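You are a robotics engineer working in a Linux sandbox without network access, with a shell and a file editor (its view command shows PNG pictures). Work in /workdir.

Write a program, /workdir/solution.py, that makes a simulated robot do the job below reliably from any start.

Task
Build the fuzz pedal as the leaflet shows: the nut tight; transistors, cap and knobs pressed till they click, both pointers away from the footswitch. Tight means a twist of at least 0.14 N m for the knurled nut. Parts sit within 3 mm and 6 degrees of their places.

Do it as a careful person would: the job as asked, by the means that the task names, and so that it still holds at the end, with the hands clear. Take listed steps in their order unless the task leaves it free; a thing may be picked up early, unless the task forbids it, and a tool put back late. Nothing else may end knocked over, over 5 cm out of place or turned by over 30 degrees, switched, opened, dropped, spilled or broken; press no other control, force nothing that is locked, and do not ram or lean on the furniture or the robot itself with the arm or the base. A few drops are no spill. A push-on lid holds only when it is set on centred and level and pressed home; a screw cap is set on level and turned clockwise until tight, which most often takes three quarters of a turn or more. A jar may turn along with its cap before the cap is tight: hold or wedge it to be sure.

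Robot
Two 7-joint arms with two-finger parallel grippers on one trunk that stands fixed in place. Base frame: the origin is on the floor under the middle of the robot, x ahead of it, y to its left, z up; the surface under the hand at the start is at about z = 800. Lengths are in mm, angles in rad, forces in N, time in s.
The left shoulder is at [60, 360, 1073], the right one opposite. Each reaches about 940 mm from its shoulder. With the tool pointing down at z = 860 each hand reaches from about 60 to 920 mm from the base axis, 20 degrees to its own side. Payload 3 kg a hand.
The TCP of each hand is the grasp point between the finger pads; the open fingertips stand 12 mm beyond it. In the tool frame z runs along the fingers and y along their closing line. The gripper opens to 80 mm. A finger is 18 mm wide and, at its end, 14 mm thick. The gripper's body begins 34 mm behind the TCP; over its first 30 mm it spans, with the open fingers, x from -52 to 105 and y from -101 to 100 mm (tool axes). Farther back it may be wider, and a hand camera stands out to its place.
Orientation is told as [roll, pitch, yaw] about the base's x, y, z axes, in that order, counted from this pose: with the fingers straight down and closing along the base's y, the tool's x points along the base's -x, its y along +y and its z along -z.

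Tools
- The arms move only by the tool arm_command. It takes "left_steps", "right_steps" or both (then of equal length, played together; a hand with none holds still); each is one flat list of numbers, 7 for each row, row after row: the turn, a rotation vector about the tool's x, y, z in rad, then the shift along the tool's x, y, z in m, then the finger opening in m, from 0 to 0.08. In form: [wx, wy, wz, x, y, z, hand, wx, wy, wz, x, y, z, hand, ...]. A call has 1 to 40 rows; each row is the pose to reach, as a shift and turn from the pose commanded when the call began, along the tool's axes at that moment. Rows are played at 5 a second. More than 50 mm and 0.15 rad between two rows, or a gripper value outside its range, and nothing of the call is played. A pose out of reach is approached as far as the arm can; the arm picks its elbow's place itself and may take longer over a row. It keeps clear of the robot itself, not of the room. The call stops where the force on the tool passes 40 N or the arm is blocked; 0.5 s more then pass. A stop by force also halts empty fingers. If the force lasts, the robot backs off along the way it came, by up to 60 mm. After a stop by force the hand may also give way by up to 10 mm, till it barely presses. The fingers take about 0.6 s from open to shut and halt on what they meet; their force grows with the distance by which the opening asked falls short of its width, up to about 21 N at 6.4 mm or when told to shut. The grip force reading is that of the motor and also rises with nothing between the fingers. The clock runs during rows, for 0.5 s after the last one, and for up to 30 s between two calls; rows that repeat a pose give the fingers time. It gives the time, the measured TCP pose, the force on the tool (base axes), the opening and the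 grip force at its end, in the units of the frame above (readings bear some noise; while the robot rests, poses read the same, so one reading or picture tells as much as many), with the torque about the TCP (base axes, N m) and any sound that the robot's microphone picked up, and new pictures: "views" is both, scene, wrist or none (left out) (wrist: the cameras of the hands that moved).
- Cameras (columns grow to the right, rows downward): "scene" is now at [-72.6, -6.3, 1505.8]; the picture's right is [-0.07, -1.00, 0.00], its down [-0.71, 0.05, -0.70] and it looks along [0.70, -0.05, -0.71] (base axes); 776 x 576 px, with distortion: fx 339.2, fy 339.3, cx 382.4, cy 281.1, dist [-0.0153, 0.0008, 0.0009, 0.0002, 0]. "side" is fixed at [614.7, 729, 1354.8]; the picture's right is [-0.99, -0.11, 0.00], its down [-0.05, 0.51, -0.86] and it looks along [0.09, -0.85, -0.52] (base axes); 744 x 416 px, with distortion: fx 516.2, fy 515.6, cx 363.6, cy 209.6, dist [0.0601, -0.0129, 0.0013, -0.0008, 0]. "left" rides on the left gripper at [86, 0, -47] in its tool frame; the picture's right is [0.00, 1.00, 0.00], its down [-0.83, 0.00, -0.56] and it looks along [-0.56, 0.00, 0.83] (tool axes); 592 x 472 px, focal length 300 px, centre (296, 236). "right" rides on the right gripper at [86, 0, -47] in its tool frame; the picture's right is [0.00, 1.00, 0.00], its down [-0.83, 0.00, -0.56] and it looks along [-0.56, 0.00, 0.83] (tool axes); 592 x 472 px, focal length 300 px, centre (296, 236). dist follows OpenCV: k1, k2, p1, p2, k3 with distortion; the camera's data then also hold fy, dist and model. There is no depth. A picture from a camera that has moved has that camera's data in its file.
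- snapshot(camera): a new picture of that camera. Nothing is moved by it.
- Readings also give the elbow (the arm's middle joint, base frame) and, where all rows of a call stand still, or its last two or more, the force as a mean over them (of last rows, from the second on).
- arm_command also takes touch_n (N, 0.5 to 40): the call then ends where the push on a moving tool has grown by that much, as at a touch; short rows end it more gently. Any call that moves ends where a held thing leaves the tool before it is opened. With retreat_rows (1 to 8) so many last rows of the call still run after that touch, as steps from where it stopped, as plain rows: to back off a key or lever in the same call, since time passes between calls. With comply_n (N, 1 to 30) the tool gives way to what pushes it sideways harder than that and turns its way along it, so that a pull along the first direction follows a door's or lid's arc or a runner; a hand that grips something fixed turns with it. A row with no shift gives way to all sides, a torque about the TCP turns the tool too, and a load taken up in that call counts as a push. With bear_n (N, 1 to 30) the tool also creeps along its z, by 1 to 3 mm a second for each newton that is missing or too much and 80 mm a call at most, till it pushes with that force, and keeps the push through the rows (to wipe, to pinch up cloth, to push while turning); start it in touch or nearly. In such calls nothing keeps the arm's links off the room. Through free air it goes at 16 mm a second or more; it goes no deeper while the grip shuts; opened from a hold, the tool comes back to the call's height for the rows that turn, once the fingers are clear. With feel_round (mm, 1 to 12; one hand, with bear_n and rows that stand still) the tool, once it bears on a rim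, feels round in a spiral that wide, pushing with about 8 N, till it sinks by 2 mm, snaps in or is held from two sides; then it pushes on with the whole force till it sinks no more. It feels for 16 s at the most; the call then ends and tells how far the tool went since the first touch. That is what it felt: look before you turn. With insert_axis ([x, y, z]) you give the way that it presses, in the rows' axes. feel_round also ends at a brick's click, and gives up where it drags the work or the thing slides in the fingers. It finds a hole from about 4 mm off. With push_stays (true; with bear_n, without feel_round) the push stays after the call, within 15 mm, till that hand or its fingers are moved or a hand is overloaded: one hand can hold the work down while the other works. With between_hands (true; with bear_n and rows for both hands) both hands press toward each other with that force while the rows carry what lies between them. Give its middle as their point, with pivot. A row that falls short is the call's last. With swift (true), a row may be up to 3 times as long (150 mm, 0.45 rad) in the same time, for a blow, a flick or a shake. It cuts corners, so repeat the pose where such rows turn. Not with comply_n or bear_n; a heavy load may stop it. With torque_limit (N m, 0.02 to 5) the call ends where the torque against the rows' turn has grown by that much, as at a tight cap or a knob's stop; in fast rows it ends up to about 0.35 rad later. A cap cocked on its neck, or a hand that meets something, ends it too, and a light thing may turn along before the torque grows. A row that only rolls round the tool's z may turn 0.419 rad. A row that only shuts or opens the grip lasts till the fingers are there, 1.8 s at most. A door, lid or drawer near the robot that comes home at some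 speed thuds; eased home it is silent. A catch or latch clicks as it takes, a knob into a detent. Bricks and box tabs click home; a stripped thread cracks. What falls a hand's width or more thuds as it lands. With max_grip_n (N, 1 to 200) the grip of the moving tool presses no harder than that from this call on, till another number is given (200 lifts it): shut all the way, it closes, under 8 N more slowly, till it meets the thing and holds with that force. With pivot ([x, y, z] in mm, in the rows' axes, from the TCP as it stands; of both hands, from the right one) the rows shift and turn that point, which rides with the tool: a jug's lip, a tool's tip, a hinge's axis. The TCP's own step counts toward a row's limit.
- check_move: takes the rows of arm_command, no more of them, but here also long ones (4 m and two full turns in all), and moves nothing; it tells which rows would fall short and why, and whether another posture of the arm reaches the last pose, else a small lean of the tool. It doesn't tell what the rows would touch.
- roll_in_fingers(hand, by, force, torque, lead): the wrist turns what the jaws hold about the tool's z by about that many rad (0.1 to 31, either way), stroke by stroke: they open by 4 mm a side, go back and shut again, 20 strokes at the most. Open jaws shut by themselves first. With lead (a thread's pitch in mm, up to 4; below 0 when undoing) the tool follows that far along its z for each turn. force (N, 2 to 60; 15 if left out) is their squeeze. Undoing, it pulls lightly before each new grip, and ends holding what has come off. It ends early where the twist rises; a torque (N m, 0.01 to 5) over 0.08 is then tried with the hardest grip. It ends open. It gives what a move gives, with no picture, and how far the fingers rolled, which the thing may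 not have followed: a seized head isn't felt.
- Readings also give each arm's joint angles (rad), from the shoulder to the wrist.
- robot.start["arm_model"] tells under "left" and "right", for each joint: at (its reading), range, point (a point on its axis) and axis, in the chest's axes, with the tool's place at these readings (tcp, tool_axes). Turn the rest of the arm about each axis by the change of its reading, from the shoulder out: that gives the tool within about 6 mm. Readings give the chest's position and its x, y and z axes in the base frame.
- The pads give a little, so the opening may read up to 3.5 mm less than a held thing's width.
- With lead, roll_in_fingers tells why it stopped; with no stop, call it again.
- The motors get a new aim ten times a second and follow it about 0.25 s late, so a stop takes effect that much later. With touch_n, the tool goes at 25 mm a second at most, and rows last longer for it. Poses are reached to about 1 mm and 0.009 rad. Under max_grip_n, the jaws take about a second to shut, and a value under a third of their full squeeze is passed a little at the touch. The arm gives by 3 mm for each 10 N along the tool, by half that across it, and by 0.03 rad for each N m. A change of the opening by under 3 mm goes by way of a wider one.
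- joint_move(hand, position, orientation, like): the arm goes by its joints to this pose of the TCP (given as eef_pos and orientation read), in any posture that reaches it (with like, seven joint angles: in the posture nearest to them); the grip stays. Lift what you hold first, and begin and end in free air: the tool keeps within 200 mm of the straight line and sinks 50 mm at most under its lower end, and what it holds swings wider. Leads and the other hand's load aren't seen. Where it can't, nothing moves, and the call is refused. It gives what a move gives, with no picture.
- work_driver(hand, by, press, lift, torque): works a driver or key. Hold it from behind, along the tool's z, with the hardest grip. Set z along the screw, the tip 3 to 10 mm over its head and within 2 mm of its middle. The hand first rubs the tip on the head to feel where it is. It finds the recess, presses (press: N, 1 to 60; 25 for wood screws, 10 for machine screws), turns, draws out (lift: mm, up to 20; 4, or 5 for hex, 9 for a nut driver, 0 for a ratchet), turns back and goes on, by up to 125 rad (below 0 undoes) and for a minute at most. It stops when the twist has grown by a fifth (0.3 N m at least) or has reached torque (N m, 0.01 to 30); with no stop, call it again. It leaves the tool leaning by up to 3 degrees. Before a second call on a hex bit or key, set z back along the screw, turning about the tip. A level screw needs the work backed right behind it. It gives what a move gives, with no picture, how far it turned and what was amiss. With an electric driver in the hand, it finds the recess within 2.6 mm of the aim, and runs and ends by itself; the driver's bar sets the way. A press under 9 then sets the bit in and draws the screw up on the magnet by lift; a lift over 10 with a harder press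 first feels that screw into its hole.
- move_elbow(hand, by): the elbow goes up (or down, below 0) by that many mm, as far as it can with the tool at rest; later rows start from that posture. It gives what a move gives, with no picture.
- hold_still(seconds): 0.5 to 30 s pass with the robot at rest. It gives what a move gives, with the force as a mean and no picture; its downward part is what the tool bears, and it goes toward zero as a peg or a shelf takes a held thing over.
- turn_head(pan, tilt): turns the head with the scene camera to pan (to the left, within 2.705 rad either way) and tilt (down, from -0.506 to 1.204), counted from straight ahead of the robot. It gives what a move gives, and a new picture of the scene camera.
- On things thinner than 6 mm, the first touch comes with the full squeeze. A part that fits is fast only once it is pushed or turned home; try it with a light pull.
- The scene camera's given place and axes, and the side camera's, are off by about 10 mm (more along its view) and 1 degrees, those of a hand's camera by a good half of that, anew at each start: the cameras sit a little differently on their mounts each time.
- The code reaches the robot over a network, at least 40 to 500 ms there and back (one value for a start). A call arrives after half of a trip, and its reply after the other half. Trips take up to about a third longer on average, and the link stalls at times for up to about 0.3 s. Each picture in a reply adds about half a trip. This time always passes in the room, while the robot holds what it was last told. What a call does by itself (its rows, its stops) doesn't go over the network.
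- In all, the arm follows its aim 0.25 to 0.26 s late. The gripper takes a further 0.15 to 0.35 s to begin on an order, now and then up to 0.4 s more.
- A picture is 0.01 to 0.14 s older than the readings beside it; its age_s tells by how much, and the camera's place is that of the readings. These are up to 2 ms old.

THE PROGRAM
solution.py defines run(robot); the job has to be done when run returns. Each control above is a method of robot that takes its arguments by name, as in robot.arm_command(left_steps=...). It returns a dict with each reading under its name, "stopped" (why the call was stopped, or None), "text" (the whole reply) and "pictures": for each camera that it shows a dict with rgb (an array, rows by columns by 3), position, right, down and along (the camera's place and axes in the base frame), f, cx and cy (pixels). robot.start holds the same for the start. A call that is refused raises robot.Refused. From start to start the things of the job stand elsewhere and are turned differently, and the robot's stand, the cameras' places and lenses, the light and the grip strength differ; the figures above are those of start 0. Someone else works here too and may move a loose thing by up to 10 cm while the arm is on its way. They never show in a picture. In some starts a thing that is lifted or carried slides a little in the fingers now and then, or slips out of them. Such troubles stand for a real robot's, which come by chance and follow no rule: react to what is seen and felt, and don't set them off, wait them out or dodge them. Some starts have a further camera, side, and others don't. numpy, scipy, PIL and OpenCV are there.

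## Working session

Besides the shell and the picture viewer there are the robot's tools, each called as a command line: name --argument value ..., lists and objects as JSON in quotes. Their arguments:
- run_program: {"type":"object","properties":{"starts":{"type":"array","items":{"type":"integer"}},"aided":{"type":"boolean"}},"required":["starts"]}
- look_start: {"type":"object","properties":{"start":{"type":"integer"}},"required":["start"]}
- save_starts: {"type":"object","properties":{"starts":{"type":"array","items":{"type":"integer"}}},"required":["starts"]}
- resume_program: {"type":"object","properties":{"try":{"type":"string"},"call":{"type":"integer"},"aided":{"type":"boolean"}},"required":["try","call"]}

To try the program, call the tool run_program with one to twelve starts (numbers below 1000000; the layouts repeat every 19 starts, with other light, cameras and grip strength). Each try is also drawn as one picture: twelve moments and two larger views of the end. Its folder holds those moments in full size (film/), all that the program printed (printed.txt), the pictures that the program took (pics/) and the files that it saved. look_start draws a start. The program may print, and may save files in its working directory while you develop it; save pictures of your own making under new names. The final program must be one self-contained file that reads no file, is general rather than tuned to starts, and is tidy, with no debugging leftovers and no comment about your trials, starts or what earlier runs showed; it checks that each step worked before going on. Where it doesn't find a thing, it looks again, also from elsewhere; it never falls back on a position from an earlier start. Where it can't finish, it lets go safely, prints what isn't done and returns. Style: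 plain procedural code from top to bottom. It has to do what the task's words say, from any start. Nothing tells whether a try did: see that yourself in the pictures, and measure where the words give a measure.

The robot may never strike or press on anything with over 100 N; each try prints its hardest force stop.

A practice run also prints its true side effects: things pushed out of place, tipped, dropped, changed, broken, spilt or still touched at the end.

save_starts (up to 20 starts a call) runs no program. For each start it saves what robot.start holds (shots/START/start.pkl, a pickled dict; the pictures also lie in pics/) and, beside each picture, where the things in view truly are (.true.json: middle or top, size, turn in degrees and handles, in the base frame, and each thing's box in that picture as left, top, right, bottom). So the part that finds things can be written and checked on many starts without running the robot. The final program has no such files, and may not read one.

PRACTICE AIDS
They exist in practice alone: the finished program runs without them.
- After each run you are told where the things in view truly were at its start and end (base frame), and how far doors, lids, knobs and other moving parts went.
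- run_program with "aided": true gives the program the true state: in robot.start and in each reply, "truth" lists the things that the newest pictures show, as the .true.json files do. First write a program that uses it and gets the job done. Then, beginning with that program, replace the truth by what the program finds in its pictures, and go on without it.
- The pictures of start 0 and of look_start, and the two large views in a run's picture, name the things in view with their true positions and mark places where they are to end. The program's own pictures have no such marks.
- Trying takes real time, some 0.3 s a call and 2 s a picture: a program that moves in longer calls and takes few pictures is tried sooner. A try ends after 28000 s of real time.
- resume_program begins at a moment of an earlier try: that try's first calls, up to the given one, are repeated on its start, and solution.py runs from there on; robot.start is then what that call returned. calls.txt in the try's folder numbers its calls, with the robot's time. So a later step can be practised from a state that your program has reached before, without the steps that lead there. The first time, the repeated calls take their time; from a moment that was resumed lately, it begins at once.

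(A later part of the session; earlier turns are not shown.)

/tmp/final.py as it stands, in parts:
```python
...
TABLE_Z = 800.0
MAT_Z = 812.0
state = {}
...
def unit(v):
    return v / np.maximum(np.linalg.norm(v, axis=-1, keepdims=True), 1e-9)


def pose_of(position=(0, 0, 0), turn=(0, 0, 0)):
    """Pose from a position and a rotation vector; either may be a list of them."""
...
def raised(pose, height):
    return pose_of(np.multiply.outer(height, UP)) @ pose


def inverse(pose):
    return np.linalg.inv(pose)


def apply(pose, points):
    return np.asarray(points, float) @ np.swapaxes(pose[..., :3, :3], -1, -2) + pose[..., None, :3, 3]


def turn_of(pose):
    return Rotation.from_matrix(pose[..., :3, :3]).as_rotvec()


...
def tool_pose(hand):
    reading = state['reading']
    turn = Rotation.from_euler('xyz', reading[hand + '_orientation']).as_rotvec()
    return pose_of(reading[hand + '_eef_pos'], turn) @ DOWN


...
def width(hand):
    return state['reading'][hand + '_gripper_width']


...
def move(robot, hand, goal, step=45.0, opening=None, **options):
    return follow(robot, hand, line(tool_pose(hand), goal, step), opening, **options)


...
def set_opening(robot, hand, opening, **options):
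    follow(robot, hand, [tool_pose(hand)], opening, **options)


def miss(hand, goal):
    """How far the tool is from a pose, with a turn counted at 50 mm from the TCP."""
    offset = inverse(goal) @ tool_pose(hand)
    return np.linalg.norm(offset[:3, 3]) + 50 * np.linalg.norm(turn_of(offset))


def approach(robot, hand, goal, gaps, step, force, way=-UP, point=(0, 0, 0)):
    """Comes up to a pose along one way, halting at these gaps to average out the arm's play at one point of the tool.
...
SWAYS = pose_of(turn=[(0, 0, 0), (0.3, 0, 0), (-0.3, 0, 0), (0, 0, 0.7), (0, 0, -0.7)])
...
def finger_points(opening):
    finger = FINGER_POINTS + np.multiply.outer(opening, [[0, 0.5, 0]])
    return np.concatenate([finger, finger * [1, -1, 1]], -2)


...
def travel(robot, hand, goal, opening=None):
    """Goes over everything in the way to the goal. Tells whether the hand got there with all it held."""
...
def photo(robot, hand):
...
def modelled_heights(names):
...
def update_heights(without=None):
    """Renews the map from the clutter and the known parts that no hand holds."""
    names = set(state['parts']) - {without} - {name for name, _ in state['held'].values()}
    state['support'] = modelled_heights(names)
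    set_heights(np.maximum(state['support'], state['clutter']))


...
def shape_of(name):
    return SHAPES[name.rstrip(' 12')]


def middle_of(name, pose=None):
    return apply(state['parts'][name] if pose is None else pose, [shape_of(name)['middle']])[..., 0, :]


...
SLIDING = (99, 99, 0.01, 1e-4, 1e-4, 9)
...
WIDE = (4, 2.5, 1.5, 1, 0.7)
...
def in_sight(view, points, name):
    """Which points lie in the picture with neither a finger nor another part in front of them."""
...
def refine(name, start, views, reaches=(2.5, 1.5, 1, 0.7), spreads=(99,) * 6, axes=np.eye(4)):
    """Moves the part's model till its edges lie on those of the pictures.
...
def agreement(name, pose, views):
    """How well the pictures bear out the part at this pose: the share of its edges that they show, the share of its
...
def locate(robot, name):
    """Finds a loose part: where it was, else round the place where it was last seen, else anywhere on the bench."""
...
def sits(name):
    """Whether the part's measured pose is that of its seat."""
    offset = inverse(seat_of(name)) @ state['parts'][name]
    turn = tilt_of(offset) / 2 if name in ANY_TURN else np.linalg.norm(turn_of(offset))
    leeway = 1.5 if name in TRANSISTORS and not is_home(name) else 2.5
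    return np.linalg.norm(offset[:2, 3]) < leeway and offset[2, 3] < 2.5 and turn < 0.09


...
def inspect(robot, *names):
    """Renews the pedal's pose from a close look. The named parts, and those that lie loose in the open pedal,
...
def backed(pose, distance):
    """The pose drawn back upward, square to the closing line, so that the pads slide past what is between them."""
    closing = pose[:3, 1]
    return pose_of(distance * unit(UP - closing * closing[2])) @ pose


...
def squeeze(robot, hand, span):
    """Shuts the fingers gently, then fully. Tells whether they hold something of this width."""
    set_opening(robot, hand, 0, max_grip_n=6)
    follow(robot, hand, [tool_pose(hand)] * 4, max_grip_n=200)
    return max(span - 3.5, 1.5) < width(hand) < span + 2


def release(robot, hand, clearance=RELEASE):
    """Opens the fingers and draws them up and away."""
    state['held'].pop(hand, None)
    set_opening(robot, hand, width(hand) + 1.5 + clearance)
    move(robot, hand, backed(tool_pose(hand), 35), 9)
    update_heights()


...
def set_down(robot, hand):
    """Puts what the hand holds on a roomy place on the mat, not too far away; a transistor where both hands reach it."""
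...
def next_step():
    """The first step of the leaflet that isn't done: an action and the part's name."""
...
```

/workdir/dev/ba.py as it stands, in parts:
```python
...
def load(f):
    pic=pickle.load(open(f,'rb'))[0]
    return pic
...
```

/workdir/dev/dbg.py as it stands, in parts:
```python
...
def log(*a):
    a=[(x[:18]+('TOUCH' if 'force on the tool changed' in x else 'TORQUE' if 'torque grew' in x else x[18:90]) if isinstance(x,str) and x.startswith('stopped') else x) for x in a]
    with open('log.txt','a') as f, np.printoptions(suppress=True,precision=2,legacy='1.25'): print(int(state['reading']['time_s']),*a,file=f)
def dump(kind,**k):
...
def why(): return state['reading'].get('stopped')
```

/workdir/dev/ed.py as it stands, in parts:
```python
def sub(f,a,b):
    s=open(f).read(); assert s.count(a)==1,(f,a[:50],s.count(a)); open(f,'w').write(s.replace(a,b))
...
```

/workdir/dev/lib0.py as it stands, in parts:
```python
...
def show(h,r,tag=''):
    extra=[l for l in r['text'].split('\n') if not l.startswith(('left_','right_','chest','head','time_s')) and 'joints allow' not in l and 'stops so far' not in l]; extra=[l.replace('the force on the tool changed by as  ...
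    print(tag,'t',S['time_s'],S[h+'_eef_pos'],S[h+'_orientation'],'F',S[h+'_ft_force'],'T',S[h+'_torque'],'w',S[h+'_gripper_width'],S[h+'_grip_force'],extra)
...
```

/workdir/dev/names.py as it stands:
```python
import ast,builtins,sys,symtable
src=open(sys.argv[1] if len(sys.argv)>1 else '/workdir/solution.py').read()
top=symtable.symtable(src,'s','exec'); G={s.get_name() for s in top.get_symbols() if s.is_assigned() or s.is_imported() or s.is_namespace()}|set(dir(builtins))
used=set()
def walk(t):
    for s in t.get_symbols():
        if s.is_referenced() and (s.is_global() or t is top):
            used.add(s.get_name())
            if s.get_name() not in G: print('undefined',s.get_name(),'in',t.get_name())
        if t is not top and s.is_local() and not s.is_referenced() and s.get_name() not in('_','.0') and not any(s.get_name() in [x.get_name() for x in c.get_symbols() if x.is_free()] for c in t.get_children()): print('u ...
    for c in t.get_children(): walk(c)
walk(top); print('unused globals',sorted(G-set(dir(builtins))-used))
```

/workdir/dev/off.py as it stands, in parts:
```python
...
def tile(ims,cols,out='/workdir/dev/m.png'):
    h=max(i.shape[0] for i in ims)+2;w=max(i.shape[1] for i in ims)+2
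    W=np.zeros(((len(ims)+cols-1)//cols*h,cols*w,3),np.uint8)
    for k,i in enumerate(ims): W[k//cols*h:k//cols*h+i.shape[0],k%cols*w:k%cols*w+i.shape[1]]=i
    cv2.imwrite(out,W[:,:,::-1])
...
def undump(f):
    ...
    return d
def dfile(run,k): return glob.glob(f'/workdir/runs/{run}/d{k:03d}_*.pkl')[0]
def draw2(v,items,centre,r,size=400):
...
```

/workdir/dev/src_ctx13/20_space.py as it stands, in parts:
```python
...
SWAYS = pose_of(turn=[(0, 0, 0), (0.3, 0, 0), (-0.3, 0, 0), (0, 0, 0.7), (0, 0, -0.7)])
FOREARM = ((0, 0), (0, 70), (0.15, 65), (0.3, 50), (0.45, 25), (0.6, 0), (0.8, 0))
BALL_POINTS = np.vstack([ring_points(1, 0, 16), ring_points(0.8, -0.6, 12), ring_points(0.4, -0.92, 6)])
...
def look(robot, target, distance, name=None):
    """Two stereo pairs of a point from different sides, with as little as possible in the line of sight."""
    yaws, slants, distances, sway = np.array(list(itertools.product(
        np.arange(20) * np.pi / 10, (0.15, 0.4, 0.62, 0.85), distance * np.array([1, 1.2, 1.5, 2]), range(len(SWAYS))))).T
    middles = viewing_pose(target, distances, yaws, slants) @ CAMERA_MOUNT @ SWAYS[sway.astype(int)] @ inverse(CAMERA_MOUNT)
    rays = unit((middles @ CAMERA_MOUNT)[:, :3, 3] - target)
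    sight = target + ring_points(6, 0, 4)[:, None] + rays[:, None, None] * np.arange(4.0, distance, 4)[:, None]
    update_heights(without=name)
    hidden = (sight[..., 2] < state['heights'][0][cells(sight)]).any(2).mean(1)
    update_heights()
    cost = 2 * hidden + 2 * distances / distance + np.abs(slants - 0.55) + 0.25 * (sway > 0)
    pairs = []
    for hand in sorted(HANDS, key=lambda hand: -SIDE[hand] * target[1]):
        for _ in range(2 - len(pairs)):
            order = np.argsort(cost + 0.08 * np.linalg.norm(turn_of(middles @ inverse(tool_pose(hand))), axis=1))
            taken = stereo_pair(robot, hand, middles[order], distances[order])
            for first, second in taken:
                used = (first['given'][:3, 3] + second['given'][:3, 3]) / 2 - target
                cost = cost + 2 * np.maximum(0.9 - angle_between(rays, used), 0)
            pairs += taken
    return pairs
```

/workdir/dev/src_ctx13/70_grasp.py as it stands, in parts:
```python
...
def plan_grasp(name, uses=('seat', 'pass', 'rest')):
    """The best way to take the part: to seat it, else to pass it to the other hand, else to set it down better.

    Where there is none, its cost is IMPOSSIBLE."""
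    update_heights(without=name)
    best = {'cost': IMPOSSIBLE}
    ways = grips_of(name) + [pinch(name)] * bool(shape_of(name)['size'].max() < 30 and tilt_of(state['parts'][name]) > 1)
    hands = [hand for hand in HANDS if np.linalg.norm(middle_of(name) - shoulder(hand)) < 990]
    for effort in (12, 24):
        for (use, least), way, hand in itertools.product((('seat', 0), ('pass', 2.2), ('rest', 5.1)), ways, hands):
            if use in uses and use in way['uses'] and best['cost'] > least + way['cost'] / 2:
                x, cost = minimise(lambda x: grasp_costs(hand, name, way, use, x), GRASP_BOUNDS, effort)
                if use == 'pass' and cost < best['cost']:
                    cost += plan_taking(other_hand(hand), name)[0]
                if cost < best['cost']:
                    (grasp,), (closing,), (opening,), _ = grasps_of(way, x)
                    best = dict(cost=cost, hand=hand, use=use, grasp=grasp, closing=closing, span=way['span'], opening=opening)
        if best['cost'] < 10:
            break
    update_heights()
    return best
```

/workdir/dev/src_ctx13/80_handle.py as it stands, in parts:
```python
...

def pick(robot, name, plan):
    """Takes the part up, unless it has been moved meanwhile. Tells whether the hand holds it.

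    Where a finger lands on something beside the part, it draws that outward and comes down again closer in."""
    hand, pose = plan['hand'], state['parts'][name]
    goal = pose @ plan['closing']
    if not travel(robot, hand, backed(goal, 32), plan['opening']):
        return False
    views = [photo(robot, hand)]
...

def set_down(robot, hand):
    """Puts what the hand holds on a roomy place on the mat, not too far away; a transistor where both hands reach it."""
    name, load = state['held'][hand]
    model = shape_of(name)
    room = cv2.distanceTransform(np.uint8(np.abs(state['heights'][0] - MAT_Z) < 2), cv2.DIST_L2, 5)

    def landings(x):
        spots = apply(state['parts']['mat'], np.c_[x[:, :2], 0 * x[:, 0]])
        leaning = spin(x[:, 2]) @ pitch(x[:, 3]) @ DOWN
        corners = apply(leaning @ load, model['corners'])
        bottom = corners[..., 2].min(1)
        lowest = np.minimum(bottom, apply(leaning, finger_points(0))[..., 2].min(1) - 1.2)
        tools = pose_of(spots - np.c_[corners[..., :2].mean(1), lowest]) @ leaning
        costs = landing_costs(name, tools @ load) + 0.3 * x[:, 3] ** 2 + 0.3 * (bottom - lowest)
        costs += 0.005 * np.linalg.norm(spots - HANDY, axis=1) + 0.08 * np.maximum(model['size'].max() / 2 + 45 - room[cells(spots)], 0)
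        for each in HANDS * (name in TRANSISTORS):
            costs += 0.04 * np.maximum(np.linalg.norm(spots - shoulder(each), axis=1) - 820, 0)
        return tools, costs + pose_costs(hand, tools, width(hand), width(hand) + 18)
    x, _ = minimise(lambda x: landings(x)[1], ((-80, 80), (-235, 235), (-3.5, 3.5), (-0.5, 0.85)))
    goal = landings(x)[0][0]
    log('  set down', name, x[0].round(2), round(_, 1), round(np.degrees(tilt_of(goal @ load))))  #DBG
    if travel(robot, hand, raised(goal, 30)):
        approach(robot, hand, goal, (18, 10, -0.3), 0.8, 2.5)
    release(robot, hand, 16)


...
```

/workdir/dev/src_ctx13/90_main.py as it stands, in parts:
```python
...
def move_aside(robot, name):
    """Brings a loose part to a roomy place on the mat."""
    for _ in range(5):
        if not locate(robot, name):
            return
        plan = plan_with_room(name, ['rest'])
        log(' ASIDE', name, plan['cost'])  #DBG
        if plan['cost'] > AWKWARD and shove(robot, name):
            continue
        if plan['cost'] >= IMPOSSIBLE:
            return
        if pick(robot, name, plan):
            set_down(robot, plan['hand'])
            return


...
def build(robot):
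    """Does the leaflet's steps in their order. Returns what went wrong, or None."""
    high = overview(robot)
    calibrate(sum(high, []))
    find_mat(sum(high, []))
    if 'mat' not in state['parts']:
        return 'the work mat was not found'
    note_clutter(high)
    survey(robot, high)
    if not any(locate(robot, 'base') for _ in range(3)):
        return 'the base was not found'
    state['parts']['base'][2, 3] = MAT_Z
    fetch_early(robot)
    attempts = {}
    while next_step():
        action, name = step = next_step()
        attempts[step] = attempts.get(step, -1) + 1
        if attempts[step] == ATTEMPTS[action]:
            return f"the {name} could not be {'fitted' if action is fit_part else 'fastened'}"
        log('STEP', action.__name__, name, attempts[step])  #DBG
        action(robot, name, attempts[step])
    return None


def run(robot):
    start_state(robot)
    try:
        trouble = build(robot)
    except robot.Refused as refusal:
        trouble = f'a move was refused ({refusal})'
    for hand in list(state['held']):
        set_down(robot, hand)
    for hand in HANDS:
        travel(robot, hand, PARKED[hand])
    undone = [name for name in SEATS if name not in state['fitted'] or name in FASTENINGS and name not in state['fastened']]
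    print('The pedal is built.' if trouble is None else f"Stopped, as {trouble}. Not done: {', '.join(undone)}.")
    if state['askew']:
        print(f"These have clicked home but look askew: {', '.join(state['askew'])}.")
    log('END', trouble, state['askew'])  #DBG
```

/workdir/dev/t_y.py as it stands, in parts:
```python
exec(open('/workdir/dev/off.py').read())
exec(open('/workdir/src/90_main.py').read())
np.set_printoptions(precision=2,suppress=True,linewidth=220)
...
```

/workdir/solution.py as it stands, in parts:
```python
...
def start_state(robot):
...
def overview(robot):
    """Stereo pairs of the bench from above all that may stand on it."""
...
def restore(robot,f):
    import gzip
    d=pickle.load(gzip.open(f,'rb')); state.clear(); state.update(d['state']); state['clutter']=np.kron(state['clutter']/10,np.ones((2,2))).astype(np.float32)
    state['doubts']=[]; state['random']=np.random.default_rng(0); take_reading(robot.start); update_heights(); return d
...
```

```bash
cd /workdir && cat dev/ed.py && python3 - <<'E'
exec(open('/workdir/dev/ed.py').read())
s=open(H).read()
a=s.index('def pick(robot'); b=s.index('def set_down(')
new='''def still_there(robot, hand, name):
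    """Whether the part lies as it was measured, as far as this hand's camera can show."""
    views, pose = [photo(robot, hand)], state['parts'][name]
    if in_sight(views[0], apply(pose, shape_of(name)['corners']), name).mean() < 0.4:
        log('  HIDDEN', name)  #DBG
        return True
    seen = refine(name, pose, views, WIDE, SLIDING)
    marks, moved = agreement(name, seen, views), np.linalg.norm(middle_of(name, seen) - middle_of(name))
    log('  over', name, np.round(marks, 2), round(moved, 2))  #DBG
    dump('over', name=name, views=views, pose=seen)  #DBG
    return marks[0] > 0.3 and moved < 2


def come_down(robot, hand, goal, plan):
    """Brings the open fingers down round a part; for a pinch, onto the ground if that is near. Tells whether they got there.

    Where a finger lands on something beside the part, it draws that outward and comes down again closer in."""
    way, opening = unit(goal[:3, 3] - backed(goal, 1)[:3, 3]), plan['opening']
    approach(robot, hand, goal, (20, 9, 4, 0), 1.5, 4, way)
    log('  down', why(), state['reading'][hand + '_ft_force'], round(miss(hand, goal), 2))  #DBG
    for clearance in (7, 4):
        if miss(hand, goal) > 2.8:
            set_opening(robot, hand, opening + 14)
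            opening = min(opening, plan['span'] + clearance)
            move(robot, hand, backed(tool_pose(hand), 5))
            set_opening(robot, hand, opening)
            approach(robot, hand, goal, (miss(hand, goal), 0), 1, 4, way)
            log('  down', why(), state['reading'][hand + '_ft_force'], round(miss(hand, goal), 2))  #DBG
    if miss(hand, goal) > 2.8:
        return False
    if plan['pinch']:
        move(robot, hand, backed(goal, -2.5), 0.4, touch_n=1.5)
        log('  GROUND', why(), state['reading'][hand + '_ft_force'], (tool_pose(hand) - goal)[:3, 3].round(1), apply(tool_pose(hand), finger_points(opening))[:, 2].min().round(1))  #DBG
    return True


def holds_pedal(robot, hand):
    """Lifts the shut fingers a little, and back if a piece of the pedal rises with them. Tells whether one did."""
    before = tool_pose(hand)
    move(robot, hand, backed(before, 6), 2)
    views, lift = [photo(robot, hand)], tool_pose(hand) @ inverse(before)
    for name in ('base', 'board', 'cover'):
        if name in state['fitted']:
            stayed, risen = (agreement(name, shift @ state['parts'][name], views)[0] for shift in (np.eye(4), lift))
            log('  risen', name, round(stayed, 2), round(risen, 2))  #DBG
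            if risen > max(stayed + 0.1, 0.35):
                move(robot, hand, before, 1, touch_n=4)
                return True
    return False


def pick(robot, name, plan):
    """Takes the part up, unless it has been moved meanwhile. Tells whether the hand holds it.

    A grasp that fails is noted, so that the next plan differs."""
    hand, pose, makeshift = plan['hand'], state['parts'][name], plan['use'] == 'rest'
    goal = pose @ plan['closing']
    state['misses'].append(goal)
    if not (travel(robot, hand, backed(goal, 32), plan['opening']) and still_there(robot, hand, name)):
        return False
    down, opening = come_down(robot, hand, goal, plan), width(hand)
    gripped = down and (squeeze(robot, hand, plan['span']) or (makeshift and width(hand) > 2))
    offset = inverse(tool_pose(hand)) @ goal
    if not gripped or (makeshift and np.linalg.norm(middle_of(name) - middle_of('base')) < 100 and holds_pedal(robot, hand)):
        release(robot, hand, opening - width(hand) - 1.5)
        return False
    state['misses'].pop()
    state['held'][hand] = name, pose_of(offset[:3, 3] * [1, 0, 1], turn_of(offset) * [0, 1, 0]) @ inverse(plan['grasp'])
    bed = (modelled_heights([name]) > TABLE_Z) * (apply(pose, shape_of(name)['corners'])[:, 2].min() - 2)
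    state['clutter'] = np.maximum(state['clutter'], bed * (bed > MAT_Z + 2))
    update_heights()
    move(robot, hand, backed(tool_pose(hand), 40), 7)
    return hand in state['held']


'''
open(H,'w').write(s[:a]+new+s[b:])
sub(H,'''not too far away; a transistor where both hands reach it."""''','''not too far away; a transistor where both hands reach it.

    Tells whether the part got there."""''')
sub(H,'''    if travel(robot, hand, raised(goal, 30)):
        approach(robot, hand, goal, (18, 10, -0.3), 0.8, 2.5)
    release(robot, hand, 16)
''','''    arrived = travel(robot, hand, raised(goal, 30))
    if arrived:
        approach(robot, hand, goal, (18, 10, -0.3), 0.8, 2.5)
    release(robot, hand, 16)
    return arrived
''')
sub(G,'''best = dict(cost=cost, hand=hand, use=use, grasp=grasp, closing=closing, span=way['span'], opening=opening)''',
'''best = dict(cost=cost, hand=hand, use=use, grasp=grasp, closing=closing, span=way['span'], opening=opening,
                                pinch=way['cost'] > 0)''')
sub(J,'''        if pick(robot, name, plan):
            set_down(robot, plan['hand'])
            return
''','''        if pick(robot, name, plan) and set_down(robot, plan['hand']):
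            return
''')
sub(J,'''    if not locate(robot, name):
        return
    if attempt > 0:
        inspect(robot, *[name] * bool(sits(name)))
    if next_step() != (fit_part, name):
        return
''','''    found = locate(robot, name)
    if attempt > 0 or not found:
        inspect(robot, *[name] * bool(found and sits(name)))
    if not found or next_step() != (fit_part, name):
        return
''')
sub(S,'''distance * np.array([1, 1.2, 1.5, 2]), range(len(SWAYS))))).T''','''np.unique(np.minimum(distance * STANDOFFS, 470)), range(len(SWAYS))))).T''')
sub(S,'''FOREARM = (''','''STANDOFFS = np.array([1, 1.2, 1.5, 2, 2.6, 3.4])
FOREARM = (''')
E
sed -i "s/show=k in('DROP',/show=k in('HIDDEN','GROUND','risen','DROP',/" dev/A; dev/mk.sh; python3 dev/names.py | grep undefined; cat dev/dbg.py; cat dev/mk.sh; ls dev/*main* dev/m_* 2>/dev/null
```

```text
def sub(f,a,b):
    s=open(f).read(); assert s.count(a)==1,(f,a[:50],s.count(a)); open(f,'w').write(s.replace(a,b))
def between(f,a,b,new):
    s=open(f).read(); i=s.index(a); j=s.index(b,i) if b else len(s); open(f,'w').write(s[:i]+new+s[j:])
A,S,V,M,F,D,T,G,H,J=['/workdir/src/'+n+'.py' for n in '10_arm 20_space 30_survey 40_models 50_fit 60_find 65_track 70_grasp 80_handle 90_main'.split()]


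import pickle, time, os
KIND={'pedal base':'base','fuzz circuit board':'board','pedal cover':'cover','nine volt battery':'battery','germanium transistor':'transistor','knurled nut':'nut','footswitch cap':'cap','pointer knob':'knob'}
_T0=time.time(); _N=[0]
def log(*a):
    a=[(x[:18]+('TOUCH' if 'force on the tool changed' in x else 'TORQUE' if 'torque grew' in x else x[18:90]) if isinstance(x,str) and x.startswith('stopped') else x) for x in a]
    with open('log.txt','a') as f, np.printoptions(suppress=True,precision=2,legacy='1.25'): print(int(state['reading']['time_s']),*a,file=f)
def dump(kind,**k):
    _N[0]+=1
    def slim(x):
        if isinstance(x,list): return [slim(y) for y in x]
        if isinstance(x,dict) and 'rgb' in x: return {**{a:b for a,b in x.items() if a not in('rgb','layer','features')},'jpg':cv2.imencode('.jpg',x['rgb'][:,:,::-1],[1,97])[1]}
        return x
    st={a:b for a,b in state.items() if a not in('heights','random','reading','clutter','doubts','solid','support')}
    st['clutter']=np.uint16(state['clutter'][::2,::2]*10); st['reading']={a:b for a,b in state['reading'].items() if a!='pictures'}
    import gzip
    with gzip.open(f"d{_N[0]:03d}_{kind}_{k.get('name','').replace(' ','')}.pkl",'wb',1) as f: pickle.dump({'state':st,**{a:slim(b) for a,b in k.items()}},f)
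    log('   dump',_N[0],kind,'real',int(time.time()-_T0))
def truth(name):
    t=state['reading'].get('truth')
    if not t: return ''
    t=[x for x in (t['things'] if isinstance(t,dict) else t) if KIND.get(x['name'],'#') in name]
    if not t: return 'TRUE unseen'
    c=middle_of(name) if name in state['parts'] else np.zeros(3); x=min(t,key=lambda x:np.linalg.norm(c-x['centre']))
    return f"TRUE {x['centre']} y{x['yaw']} t{x['tilt']}"
def restore(robot,f):
    import gzip
    d=pickle.load(gzip.open(f,'rb')); state.clear(); state.update(d['state']); state['clutter']=np.kron(state['clutter']/10,np.ones((2,2))).astype(np.float32)
    state['doubts']=[]; state['random']=np.random.default_rng(0); take_reading(robot.start); update_heights(); return d
def why(): return state['reading'].get('stopped')
#!/bin/bash
cd /workdir; cat src/[0-8]*.py dev/dbg.py "${@:-src/90_main.py}" > solution.py; python3 -c "import ast;ast.parse(open('solution.py').read())"
dev/main_data.py
dev/main_x.py
```

```bash
cd /workdir && cat > dev/res.py <<'E'
#!/usr/bin/env python3
"""res.py RUN K [stop-part]: builds solution.py that goes on from dump K; prints the call number"""
import sys,glob,gzip,pickle,subprocess,re
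run,k=sys.argv[1],int(sys.argv[2]); stop=sys.argv[3] if len(sys.argv)>3 else 'none'
f=glob.glob(f'/workdir/runs/{run}/d{k:03d}_*.pkl')[0]; t=pickle.load(gzip.open(f))['state']['reading']['time_s']
s=open('/workdir/src/90_main.py').read()
a=s.index('    high = overview(robot)'); b=s.index('    attempts = {}')
s=s[:a]+f"    restore(robot,{f!r}); state.setdefault('misses',[])\n"+s[b:]
s=s.replace('    start_state(robot)\n','').replace('while next_step():',f'while next_step() and next_step()[1]!={stop!r}:')
open('/tmp/main_r.py','w').write(s); subprocess.run(['/workdir/dev/mk.sh','/tmp/main_r.py'])
print(f,t)
for l in open(f'/workdir/runs/{run}/calls.txt'):
    m=re.findall(r'[\d.]+',l)
    if any(abs(float(x)-t)<0.7 for x in m[1:] if re.fullmatch(r'\d+\.\d+',x)): print(l.strip()[:100])
E
chmod +x dev/res.py; head -3 runs/043_start318/calls.txt; dev/res.py 043_start318 6 battery
```

```text
1 1.2 s arm_command
2 2.3 s arm_command
3 5.4 s arm_command
/workdir/runs/043_start318/d006_inspect_board.pkl 298.2
122 298.2 s arm_command
123 298.6 s snapshot
```

resume_program --try "043_start318" --call 123

```text
start 318: the program ran to its end; ended at 646 s after 169 calls; force stops 0; side effects: none; picture: runs/044_start318/film.png
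truly, at the start (base frame, mm): fuzz circuit board middle [760.0, -50.0, 840.0], turned -90.0 degrees; nine volt battery middle [896.0, -50.0, 808.0], turned 81.0 degrees; pedal cover middle [715.0, 155.0, 829.0], turned -90.0 degrees; germanium transistor middle [877.0, -175.0, 806.0], turned 135.0 degrees; germanium transistor middle [591.0, 112.0, 808.0], turned -84.0 degrees; knurled nut middle [763.0, 255.0, 817.0], turned 46.0 degrees; footswitch cap middle [601.0, -116.0, 806.0], turned -40.0 degrees; pointer knob middle [721.0, 333.0, 808.0], turned -56.0 degrees; pointer knob middle [592.0, -29.0, 810.0], turned -72.0 degrees; pedal base middle [715.0, 50.0, 846.0], turned -90.0 degrees; fuzz pedal leaflet middle [715.0, -435.0, 933.0], turned -90.0 degrees; pedal work board middle [715.0, 50.0, 810.0], turned -90.0 degrees; jack plug middle [868.0, -210.0, 807.0], turned -90.0 degrees; jack plug middle [868.0, -250.0, 807.0], turned -90.0 degrees; hook-up wire middle [860.0, 238.0, 802.0], turned -90.0 degrees; jack plug middle [889.0, -119.0, 807.0], turned -102.0 degrees
truly, at the end (base frame, mm): fuzz circuit board middle [747.0, 50.0, 846.0], turned -90.0 degrees; nine volt battery middle [896.0, -50.0, 808.0], turned 81.0 degrees; pedal cover middle [715.0, 155.0, 829.0], turned -90.0 degrees; germanium transistor middle [732.0, 64.0, 838.0], turned -114.0 degrees; germanium transistor middle [732.0, 36.0, 838.0], turned -7.0 degrees; knurled nut middle [763.0, 255.0, 817.0], turned 46.0 degrees; footswitch cap middle [601.0, -116.0, 806.0], turned -40.0 degrees; pointer knob middle [721.0, 333.0, 808.0], turned -56.0 degrees; pointer knob middle [592.0, -29.0, 810.0], turned -72.0 degrees
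truly, parts that move: cable tester test button slides from 0 (shut) to 3 (open) mm: -0 at the start, -0 to -0 on the way, -0 at the end; cable tester out socket turns from 0 (shut) to 30 (open) degrees: 0 at the start, 0 to 0 on the way, 0 at the end; cable tester in socket turns from 0 (shut) to 30 (open) degrees: 0 at the start, 0 to 0 on the way, 0 at the end
The pedal is built.
```

```bash
cd /workdir && W=150 dev/A 044_start318; grep "pressed\|grip" runs/044_start318/log.txt | cut -c1-120; dev/res.py 043_start308 22 battery
```

```text
== 044_start318
319 plan transistor 1 ('right', 'rest', 14.6, 15.0, 27, 50)
343 GROUND stopped in row 8 (TOUCH [-0.8, -1.0, 0.1] [-0.1 -0.3 -1.2] 799.8
349 set down transistor 1 [-49.73 -84.5 2.48 0.46] 0.8 80
368 STEP fit_part transistor 1 1
409 plan transistor 1 ('right', 'pass', 2.3, 4.2, 18, 5)
439 meeting [715.39 0.88 981.35 -0. 0. 0. ] 0.1 0.0
456 offered [[-0.03, -0.01, 1.0], [0.5, -0.1, 0.14]] [ 0.72 0.8 165.05 0.06]
464 taking None 0.96
645 END None set()
347   grip right 15.0 13.1 32.0
436   grip right 4.2 3.9 3.8
469   grip left 9.2 8.5 34.7
555   grip right 9.2 8.5 15.8
611   pressed stopped in row 11 TOUCH [-0.43  0.22 -3.2 ] [-0.3, -0.7, 0.7]
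616   pressed stopped in row 15 TOUCH [ 1.07 -0.48 -3.5 ] [-0.3, -0.6, 0.5]
625   pressed stopped in row 35 TOUCH [ 0.47  0.12 -8.8 ] [0.3, -0.8, 1.5]
/workdir/runs/043_start308/d022_inspect_base.pkl 630.5
313 630.5 s arm_command
314 630.8 s snapshot
```

resume_program --try "043_start308" --call 314

```text
start 308: the program ran to its end; ended at 1356 s after 374 calls; force stops 0; side effects: none; picture: runs/045_start308/film.png
truly, at the start (base frame, mm): fuzz circuit board middle [810.0, -100.0, 840.0], turned -90.0 degrees; nine volt battery middle [881.0, -195.0, 816.0], turned -28.0 degrees; pedal cover middle [765.0, 105.0, 829.0], turned -90.0 degrees; germanium transistor middle [656.0, -50.0, 808.0], turned -18.0 degrees; germanium transistor middle [848.0, -242.0, 820.0], turned 42.0 degrees; knurled nut middle [888.0, -5.0, 805.0], turned -90.0 degrees; footswitch cap middle [749.0, -211.0, 818.0], turned 115.0 degrees; pointer knob middle [890.0, 153.0, 808.0], turned -23.0 degrees; pointer knob middle [642.0, 81.0, 810.0], turned 95.0 degrees; fuzz pedal leaflet middle [765.0, -485.0, 933.0], turned -90.0 degrees; pedal base middle [765.0, 0.0, 846.0], turned -90.0 degrees; pedal work board middle [765.0, 0.0, 810.0], turned -90.0 degrees
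truly, at the end (base frame, mm): fuzz circuit board middle [791.0, 3.0, 846.0], turned -89.0 degrees; nine volt battery middle [882.0, -195.0, 816.0], turned -28.0 degrees; pedal cover middle [765.0, 105.0, 829.0], turned -90.0 degrees; germanium transistor middle [776.0, -11.0, 837.0], turned -108.0 degrees; germanium transistor middle [776.0, 17.0, 837.0], turned 23.0 degrees; knurled nut middle [717.0, -84.0, 817.0], turned 1.0 degrees; footswitch cap middle [749.0, -211.0, 818.0], turned 115.0 degrees; pointer knob middle [890.0, 153.0, 808.0], turned -23.0 degrees; pointer knob middle [642.0, 81.0, 810.0], turned 95.0 degrees
truly, parts that move: cable tester test button slides from 0 (shut) to 3 (open) mm: -0 at the start, -0 to -0 on the way, -0 at the end; cable tester out socket turns from 0 (shut) to 30 (open) degrees: 0 at the start, 0 to 0 on the way, 0 at the end; cable tester in socket turns from 0 (shut) to 30 (open) degrees: 0 at the start, 0 to 0 on the way, 0 at the end
The pedal is built.
```

```bash
cd /workdir; W=150 dev/A 045_start308; tail -3 runs/045_start308/log.txt; uptime
```

```text
== 045_start308
648 plan transistor 1 ('right', 'rest', 12.8, 15.0, 28, 8)
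676 GROUND stopped in row 7 (TOUCH [0.1, -0.5, -0.1] [ 0.1 0.2 -0.4] 828.3
681 grip right 15.0 10.5 39.5
682 risen base 0.29 0.2
682 risen board 0.26 0.49
687 STEP fit_part transistor 1 1
722 assembly 0.67 [-1.9 0.3 0.6] [759.3 2.2 812. ] 1.9 1
722 plan transistor 1 ('right', 'rest', 13.7, 15.0, 29, 31)
749 GROUND stopped in row 6 (TOUCH [-0.5, 0.3, 0.1] [ 0.6 0.3 -1.5] 827.7
753 grip right 15.0 8.4 39.9
755 risen base 0.58 0.26
755 risen board 0.27 0.31
757 set down transistor 1 [ -49.46 -150.14 -0.78 0.36] 3.2 85
771 STEP fit_part transistor 1 2
808 plan transistor 1 ('right', 'pass', 2.5, 4.2, 18, 3)
841 meeting [765.2 24.51 987.24 0. 0. -0. ] 0.2 0.0
862 offered [[-0.09, -0.01, 1.0], [0.87, -0.36, 0.92]] [ 0.72 0.67 138.19 0.3 ]
870 taking None 0.94
930 locate transistor 2 [777. -11.7 835.6] tilt 0 yaw -4.7 [ 0.32 0.62 48.5 ] off [ 1. -0.5 -0.8]
964 plan transistor 2 ('right', 'pass', 2.8, 4.2, 18, 8)
979 down stopped in row 3 (TOUCH [-0.1, -0.7, 0.7] 3.0
986 down None [-0.1, 0.1, 1.9] 3.08
996 grip right 4.2 0.0 3.3
998 STEP fit_part transistor 2 1
1038 plan transistor 2 ('right', 'pass', 5.9, 4.2, 15, 8)
1073 grip right 4.2 0.1 30.8
1076 STEP fit_part transistor 2 2
1120 plan transistor 2 ('right', 'rest', 7.5, 15.0, 21, 0)
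1150 GROUND stopped in row 8 (TOUCH [0.6, -0.2, 0.6] [ 0.5 -0.3 -1.5] 811.5
1155 set down transistor 2 [-76.58 -57.33 2.05 -0. ] 3.4 95
1173 STEP fit_part transistor 2 3
1215 plan transistor 2 ('left', 'pass', 3.2, 4.2, 16, 9)
1239 meeting [765.16 -5.35 990.31 -0. 0. -0. ] 0.2 0.0
1257 offered [[0.0, 0.03, 1.0], [0.37, -0.75, 0.94]] [ 0.6 0.72 123.18 0.17]
1264 taking None 0.83
1356 END None set()
1349  inspect transistor 2 [ 1.   0.6 -4.6] [  1.6  -2.9 -39. ] [  0.7    0.69 167.16   0.  ] True 
1349    dump 28 inspect real 803
1356 END None set()
 16:13:26 up  3:29,  0 users,  load average: 0.03, 0.12, 0.38
```

```bash
cd /workdir && W=120 dev/A 043_start344 043_start307 043_start309 043_start31[01234] | grep -v "meeting\|offered\|taking\|set down\|'pass'\|END None" | head -90
```

```text
== 043_start344
202 ASIDE nut 6.149921250339496
314 locate transistor 1 [727.1 -93.6 824.5] tilt 149 yaw -127.0 [ 0.11 0.06 -128.5 ] off [10.3 13.1 4.6]
349 plan transistor 1 ('right', 'rest', 6.5, 9.2, 18, 6)
385 STEP fit_part transistor 1 1
507 in hand [ 1.88 -0.01 -0.68] [-0. 9.6 0. ] [0.5 0.59 0.33 0.63 0.39] 8.3 [779.9 -35.1 859.3]
526 inspect transistor 1 [-0.2 -1.9 -5.3] [ 0.5 -19.7 -167.2] [ 0.34 0.59 43.62 0. ] False
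526 STEP fit_part transistor 1 2
537 locate transistor 1 [782.7 -35.2 835.6] tilt 0 yaw -8.9 [ 0.36 0.62 55.16] off [ 0.7 -0. -1. ]
590 plan transistor 1 ('left', 'rest', 5.7, 9.2, 23, 16)
634 STEP fit_part transistor 1 3
711 heard: thud
711 DROP transistor 1 [757. -15. 971.] 0.0
711 travel left stopped in row 24 (left hand): the held thing left the tool; the commanded pose is now the 51.3 [ 765. -
711 STEP fit_part transistor 1 4
908 plan transistor 2 ('right', 'rest', 10.5, 15.0, 29, 44)
927 down stopped in row 4 (TOUCH [0.8, -0.9, 0.5] 6.75
957 STEP fit_part transistor 2 1
1206 DROP battery [ 679. -165. 860.] 0.1
1206 STEP fit_part battery 1
1431 DROP nut [767. 39. 853.] 0.0
1431 STEP fit_part nut 1
1861 seating cream knob [-2.76] 59.5
1916 plan blue knob ('left', 'rest', 5.2, 19.8, 34, 2)
1955 STEP fit_part blue knob 1
== 043_start307
435 inspect transistor 2 [-1.2 -1.4 0.8] [ 1.2 2.8 147.2] [ 0.59 0.77 152.78 0. ] False
435 STEP fit_part transistor 2 1
530 plan battery ('right', 'rest', 6.4, 48.3, 60, 25)
559 DROP battery [862. -17. 853.] 0.1
559 STEP fit_part battery 1
627 plan battery ('right', 'rest', 6.9, 48.3, 63, 25)
671 STEP fit_part battery 2
1102 assembly 0.68 [ 0.6 -2.7 -0. ] [715.5 96.8 812. ] -2.0 1
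1239 STEP press_home cap 1
1280 STEP press_home cap 2
== 043_start309
314 locate transistor 2 [569.2 53.7 808.7] tilt 36 yaw -10.2 [ -0.04 0.22 -78.66] off [14.3 7.4 0.7]
339 plan transistor 2 ('right', 'rest', 6.9, 15.0, 27, 0)
383 STEP fit_part transistor 2 1
585 plan battery ('right', 'rest', 5.3, 48.3, 62, 8)
602 grip right 48.3 51.7 20.0
618 STEP fit_part battery 1
637 locate battery [631.4 163.2 819.9] tilt 0 yaw -63.7 [ 0.71 0.77 801.86] off [ 6.9 1.3 -5.1]
761 in hand [-0.16 -1.65 -0.23] [7.5 0. 0.4] [0.79 0.78 0.39 0.35 0.36] 58.7 [665.5 51.3 865.1]
== 043_start310
428 plan battery ('right', 'rest', 5.2, 25.6, 40, 1)
471 STEP fit_part battery 1
543 DROP battery [706. 69. 879.] 0.0
543 travel left stopped in row 11 (left hand): the held thing left the tool; the commanded pose is now the 169.3 [637. -
543 STEP fit_part battery 2
680 locate cover [638.1 39.9 828.8] tilt 0 yaw 0.9 [ 0.82 0.82 3124.19] off [-26.8 -15.5 0. ]
709 DROP cover [638. 40. 867.] 0.0
709 STEP fit_part cover 1
1232 plan cream knob ('left', 'rest', 6.3, 19.8, 34, 10)
1274 STEP fit_part cream knob 1
1289 locate cream knob [618.7 48.4 820.4] tilt 0 yaw -12.1 [ 0.63 0.88 448.45] off [ 0.1 10.4 -5.3]
1383 plan blue knob ('right', 'rest', 5.6, 19.8, 30, 10)
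1424 STEP fit_part blue knob 1
== 043_start311
526 plan battery ('right', 'rest', 10.1, 48.3, 64, 30)
552 down stopped in row 2 (TOUCH [-0.1, 0.2, 0.9] 7.07
585 STEP fit_part battery 1
818 plan nut ('left', 'rest', 5.6, 21.5, 36, 8)
860 STEP fit_part nut 1
1186 plan cap ('right', 'rest', 10.0, 22, 30, 55)
1239 STEP fit_part cap 1
1522 plan blue knob ('left', 'rest', 5.3, 19.8, 33, 8)
1576 STEP fit_part blue knob 1
1678 assembly 0.67 [-2.2 -0.7 -0.2] [ 613.7 -101. 812. ] -0.4 1
== 043_start312
790 locate cap [ 725.6 -280.2 821.6] tilt 54 yaw -0.9 [ 0.22 0. -178.56] off [ 9.7 -7. 3.3]
973 plan blue knob ('left', 'rest', 5.9, 19.8, 34, 22)
1011 STEP fit_part blue knob 1
== 043_start313
319 in hand [0.1 0.03 2.05] [ 0. 0.5 -0. ] [0.62 0.63 0.42 0.59 0.57] 8.4 [729.2 13.2 856. ]
514 locate battery [ 828.1 -117.2 812.9] tilt 17 yaw 88.8 [ 0.63 0.72 624.38] off [ 0.2 0.2 -6. ]
514 plan battery ('right', 'rest', 5.6, 48.3, 62, 13)
568 STEP fit_part battery 1
601 over battery [ 0.15 0.01 -155.24 0. ] 0.16
601 STEP fit_part battery 2
616 locate battery [ 670.5 -174. 823.4] tilt 90 yaw 121.3 [ 0.19 0.19 -281.92] off [ -0.4 -25.7 3.5]
674 plan battery ('right', 'rest', 5.1, 25.6, 40, 2)
697 DROP battery [ 687. -207. 859.] 0.0
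697 STEP fit_part battery 3
740 plan battery ('right', 'rest', 5.1, 25.6, 40, 2)
778 STEP fit_part battery 4
1368 in hand [ 2.19 0.3 -1.04] [-0.1 3. -0.3] [0.63 0.55 0.41 0.75 0.53] 17.8 [770.3 13.7 890.5]
1395 (6 pecks)
1422 (6 pecks)
```

```bash
cd /workdir && cat > dev/t_ih.py <<'E'
import glob,re
def nums(s): return [float(x) for x in re.findall(r'-?\d+\.?\d*(?:e-?\d+)?',s)]
n={}
for f in sorted(glob.glob('/workdir/runs/0[34]*/log.txt')):
    if f[14:17]<'038': continue
    L=[re.sub(r' +',' ',l.replace('np.float64','').strip()) for l in open(f)]
    for i,l in enumerate(L):
        w=l.split()
        if len(w)<2: continue
        if w[1]=='STEP': name=' '.join(w[3:-1])
        if w[1]=='plan': pl=l
        if w[1]=='in':
            b=[nums(x) for x in re.findall(r'\[[^\]]*\]',l)]; n[name[:4]]=n.get(name[:4],0)+1
            if len(b[2])<5: continue
            sc=[s-0.08*(k>0) for k,s in enumerate(b[2])]; k=sc.index(max(sc))
            if k>0:
                rest=[]
                for x in L[i+1:]:
                    y=x.split()
                    if y[1] in('lowered','peck'): rest.append(nums(re.findall(r'\[[^\]]*\]',x)[0])[2])
                    if y[1] in ('in','STEP'): break
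                    if y[1]=='inspect' and name in x: rest.append(re.findall(r'\[[^\]]*\]',x)[0]+('T' if 'True' in x else 'F')); break
                print(f[14:26],L[i+1].split()[2],name,k,b[0],b[1][1],b[2],'pass' in pl,rest[:2],len(rest),rest[-1:])
print(n)
E
python3 dev/t_ih.py
```

```text
038_start211 57 blue knob 3 [1.88, -0.15, -1.26] 3.0 [0.67, 0.65, 0.34, 0.77, 0.46] False [7.94, 7.04] 5 ['[ 0.2 1.8 -2. ]T']
038_start221 42 cream knob 3 [1.63, 0.11, 0.12] 2.3 [0.6, 0.58, 0.33, 0.71, 0.43] False [-0.24, '[-0. -0.3 -1.5]T'] 2 ['[-0. -0.3 -1.5]T']
038_start222 37 cover 4 [0.44, 0.99, -0.05] 0.0 [0.67, 0.68, 0.49, 0.42, 0.77] False [2.07, '[-0. -0. 0.7]T'] 2 ['[-0. -0. 0.7]T']
038_start222 53 cream knob 3 [1.5, -0.14, -0.55] 4.8 [0.64, 0.34, 0.35, 0.73, 0.41] False [-0.02, '[-0.8 0.7 -0.2]T'] 2 ['[-0.8 0.7 -0.2]T']
038_start227 32 battery 4 [-1.4, 0.16, 1.0] -1.4 [0.63, 0.65, 0.25, 0.5, 0.73] False [4.78, 4.98] 5 ['[ 0.2 -0.1 -0.7]T']
039_start228 27 battery 4 [-1.29, 0.19, -0.12] -1.1 [0.69, 0.73, 0.25, 0.61, 0.78] False [0.21, '[-0.7 0.5 -0.3]T'] 2 ['[-0.7 0.5 -0.3]T']
039_start231 17 transistor 2 1 [-0.23, 0.1, 0.53] 0.4 [0.54, 0.63, 0.38, 0.46, 0.56] False [-0.58, '[ 0.2 0.1 -0. ]T'] 2 ['[ 0.2 0.1 -0. ]T']
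039_start236 59 blue knob 3 [1.57, -0.01, -0.72] 3.0 [0.68, 0.42, 0.26, 0.78, 0.38] False [8.95, 9.84] 7 [5.34]
039_start246 44 cream knob 3 [1.37, 0.38, -0.85] 1.9 [0.68, 0.54, 0.33, 0.79, 0.44] False [0.18, '[-0.7 0.3 -1.1]T'] 2 ['[-0.7 0.3 -1.1]T']
040_start235 41 cap 1 [-0.19, 0.16, 0.71] -0.8 [0.61, 0.7, 0.3, 0.47, 0.5] False [-0.41, '[0.5 0. 0.5]F'] 2 ['[0.5 0. 0.5]F']
040_start240 43 cream knob 3 [1.85, -0.16, -0.4] 1.9 [0.65, 0.4, 0.43, 0.81, 0.52] False [7.76, 9.64] 4 ['[-0.1 -0. -1.3]T']
040_start245 46 cream knob 3 [1.72, -0.11, 0.04] 2.9 [0.63, 0.59, 0.34, 0.78, 0.45] False [8.75, 8.94] 7 ['[-0. -0. -1.5]T']
041_start261 38 cover 4 [-0.05, -0.06, 7.16] 0.2 [0.29, 0.6, 0.6, 0.17, 0.77] False [-0.14, '[-0.8 1. 0.3]T'] 2 ['[-0.8 1. 0.3]T']
041_start268 38 battery 4 [-1.75, 0.31, -0.55] -0.1 [0.69, 0.7, 0.31, 0.65, 0.78] False [0.88, '[ 1.7 -0.7 0.2]T'] 2 ['[ 1.7 -0.7 0.2]T']
041_start273 53 cream knob 3 [1.67, -0.14, 0.4] 2.5 [0.61, 0.55, 0.31, 0.7, 0.35] False [6.85, 0.35] 3 ['[-0.1 -0.2 -1.4]T']
043_start309 19 transistor 2 1 [-0.34, -0.0, 0.13] 1.0 [0.53, 0.64, 0.37, 0.44, 0.46] True [-0.58, '[0.3 0.5 0.6]T'] 2 ['[0.3 0.5 0.6]T']
043_start311 45 cream knob 3 [1.38, 0.16, -0.05] 3.5 [0.65, 0.38, 0.28, 0.79, 0.49] False [-1.27, '[-0. 0. -1.5]T'] 2 ['[-0. 0. -1.5]T']
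043_start312 37 cream knob 3 [1.58, -0.04, -0.49] 4.0 [0.64, 0.29, 0.31, 0.73, 0.46] False [6.93, 9.53] 4 ['[ 0.7 0.1 -1. ]T']
043_start313 50 cream knob 3 [2.19, 0.3, -1.04] 3.0 [0.63, 0.55, 0.41, 0.75, 0.53] False [9.39, 9.59] 7 [9.65]
043_start322 31 transistor 2 3 [2.58, 0.04, -1.24] 9.9 [0.69, 0.67, 0.29, 0.78, 0.57] False [-0.41, '[-1.8 1.7 -7.2]F'] 2 ['[-1.8 1.7 -7.2]F']
043_start325 24 battery 4 [-1.61, -0.52, 0.49] -2.0 [0.62, 0.51, 0.49, 0.66, 0.74] False [5.39, 5.31] 7 [5.29]
043_start325 42 cream knob 3 [1.46, -0.47, 0.23] 2.0 [0.59, 0.58, 0.3, 0.68, 0.55] False [-0.52, '[-0.9 0.6 -1.7]T'] 2 ['[-0.9 0.6 -1.7]T']
043_start344 17 transistor 1 3 [1.88, -0.01, -0.68] 9.6 [0.5, 0.59, 0.33, 0.63, 0.39] True [0.9, '[-0.2 -1.9 -5.3]F'] 2 ['[-0.2 -1.9 -5.3]F']
043_start344 70 cream knob 3 [1.8, 0.07, 1.79] 2.1 [0.43, 0.67, 0.31, 0.7, 0.39] False [9.8, -0.2] 3 ['[-0.1 -0. -1.1]T']
{'boar': 62, 'tran': 125, 'batt': 54, 'cove': 52, 'nut': 53, 'cap': 52, 'crea': 53, 'blue': 54}
```

```bash
cd /workdir && cat > dev/t_ih2.py <<'E'
exec(open('/workdir/dev/off.py').read())
ims=[]
for run,k in (('043_start322',31),('043_start344',17),('043_start313',50),('040_start245',46)):
    d=undump(dfile(run,k)); name,pose=d['name'],d['pose']; v=d['views'][0]; old=state['parts'].pop(name); c=middle_of(name,pose)
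    ims+=[draw2(v,[],c,18,330),draw2(v,[(name,old)],c,18,330),draw2(v,[(name,pose)],c,18,330)]
tile(ims,3)
E
python3 dev/t_ih2.py; cat > /tmp/k.py <<'E'
import glob,re,numpy as np
def nums(s): return [float(x) for x in re.findall(r'-?\d+\.?\d*(?:e-?\d+)?',s)]
R={}
for f in sorted(glob.glob('/workdir/runs/0[34]*/log.txt')):
    if f[14:17]<'038': continue
    L=[re.sub(r' +',' ',l.replace('np.float64','').strip()) for l in open(f)]
    for i,l in enumerate(L):
        w=l.split()
        if len(w)<2: continue
        if w[1]=='STEP': name=' '.join(w[3:-1])
        if w[1]=='in':
            b=[nums(x) for x in re.findall(r'\[[^\]]*\]',l)]
            rest=[]
            for x in L[i+1:]:
                y=x.split()
                if y[1] in('lowered','peck'): rest.append(nums(re.findall(r'\[[^\]]*\]',x)[0])[2])
                if y[1] in ('in','STEP'): break
            if rest: R.setdefault(name[:4],[]).append((*b[0],b[1][1],len(rest)))
for k,r in R.items():
    r=np.array(r); print(k,'mean',r.mean(0).round(2),'sd',r.std(0).round(2))
    for lo,hi in ((-9,-.7),(-.7,-.3),(-.3,.3),(.3,.7),(.7,1.2),(1.2,9)):
        m=(r[:,0]>lo)&(r[:,0]<=hi)
        if m.any(): print('    x in',lo,hi,m.sum(),'pecks',r[m,4].mean().round(1))
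E
python3 /tmp/k.py
```

```text
boar mean [ 0.4   0.   -0.56 -0.22  1.16] sd [0.36 0.24 0.4  0.48 0.41]
    x in -0.7 -0.3 2 pecks 1.0
    x in -0.3 0.3 22 pecks 1.1
    x in 0.3 0.7 27 pecks 1.2
    x in 0.7 1.2 10 pecks 1.2
    x in 1.2 9 1 pecks 1.0
tran mean [ 0.   -0.   -0.24  1.06  1.46] sd [0.29 0.04 0.53 1.45 1.27]
    x in -0.7 -0.3 1 pecks 1.0
    x in -0.3 0.3 122 pecks 1.5
    x in 1.2 9 2 pecks 1.0
batt mean [-0.24  0.1  -0.07 -0.95  1.39] sd [0.45 0.32 0.65 0.65 1.03]
    x in -9 -0.7 5 pecks 2.8
    x in -0.7 -0.3 12 pecks 1.5
    x in -0.3 0.3 33 pecks 1.2
    x in 0.3 0.7 4 pecks 1.0
cove mean [0.01 0.03 0.46 0.03 1.12] sd [0.34 0.46 1.02 0.15 0.58]
    x in -0.7 -0.3 12 pecks 1.4
    x in -0.3 0.3 28 pecks 1.0
    x in 0.3 0.7 12 pecks 1.0
nut mean [ 0.1   0.    0.03 -0.18  1.43] sd [0.08 0.15 0.66 0.4  1.06]
    x in -0.3 0.3 52 pecks 1.4
    x in 0.3 0.7 1 pecks 5.0
cap mean [ 0.05 -0.02 -0.01 -0.67  1.31] sd [0.1  0.12 0.52 1.1  1.03]
    x in -0.3 0.3 52 pecks 1.3
crea mean [ 0.52  0.02 -0.05  0.47  1.55] sd [0.6  0.16 0.53 1.53 1.39]
    x in -0.3 0.3 32 pecks 1.3
    x in 0.3 0.7 10 pecks 1.1
    x in 1.2 9 11 pecks 2.5
blue mean [ 0.24 -0.01 -0.23  0.33  1.63] sd [0.33 0.14 0.59 1.31 1.68]
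    x in -0.3 0.3 43 pecks 1.6
    x in 0.3 0.7 9 pecks 1.0
    x in 1.2 9 2 pecks 5.5
```

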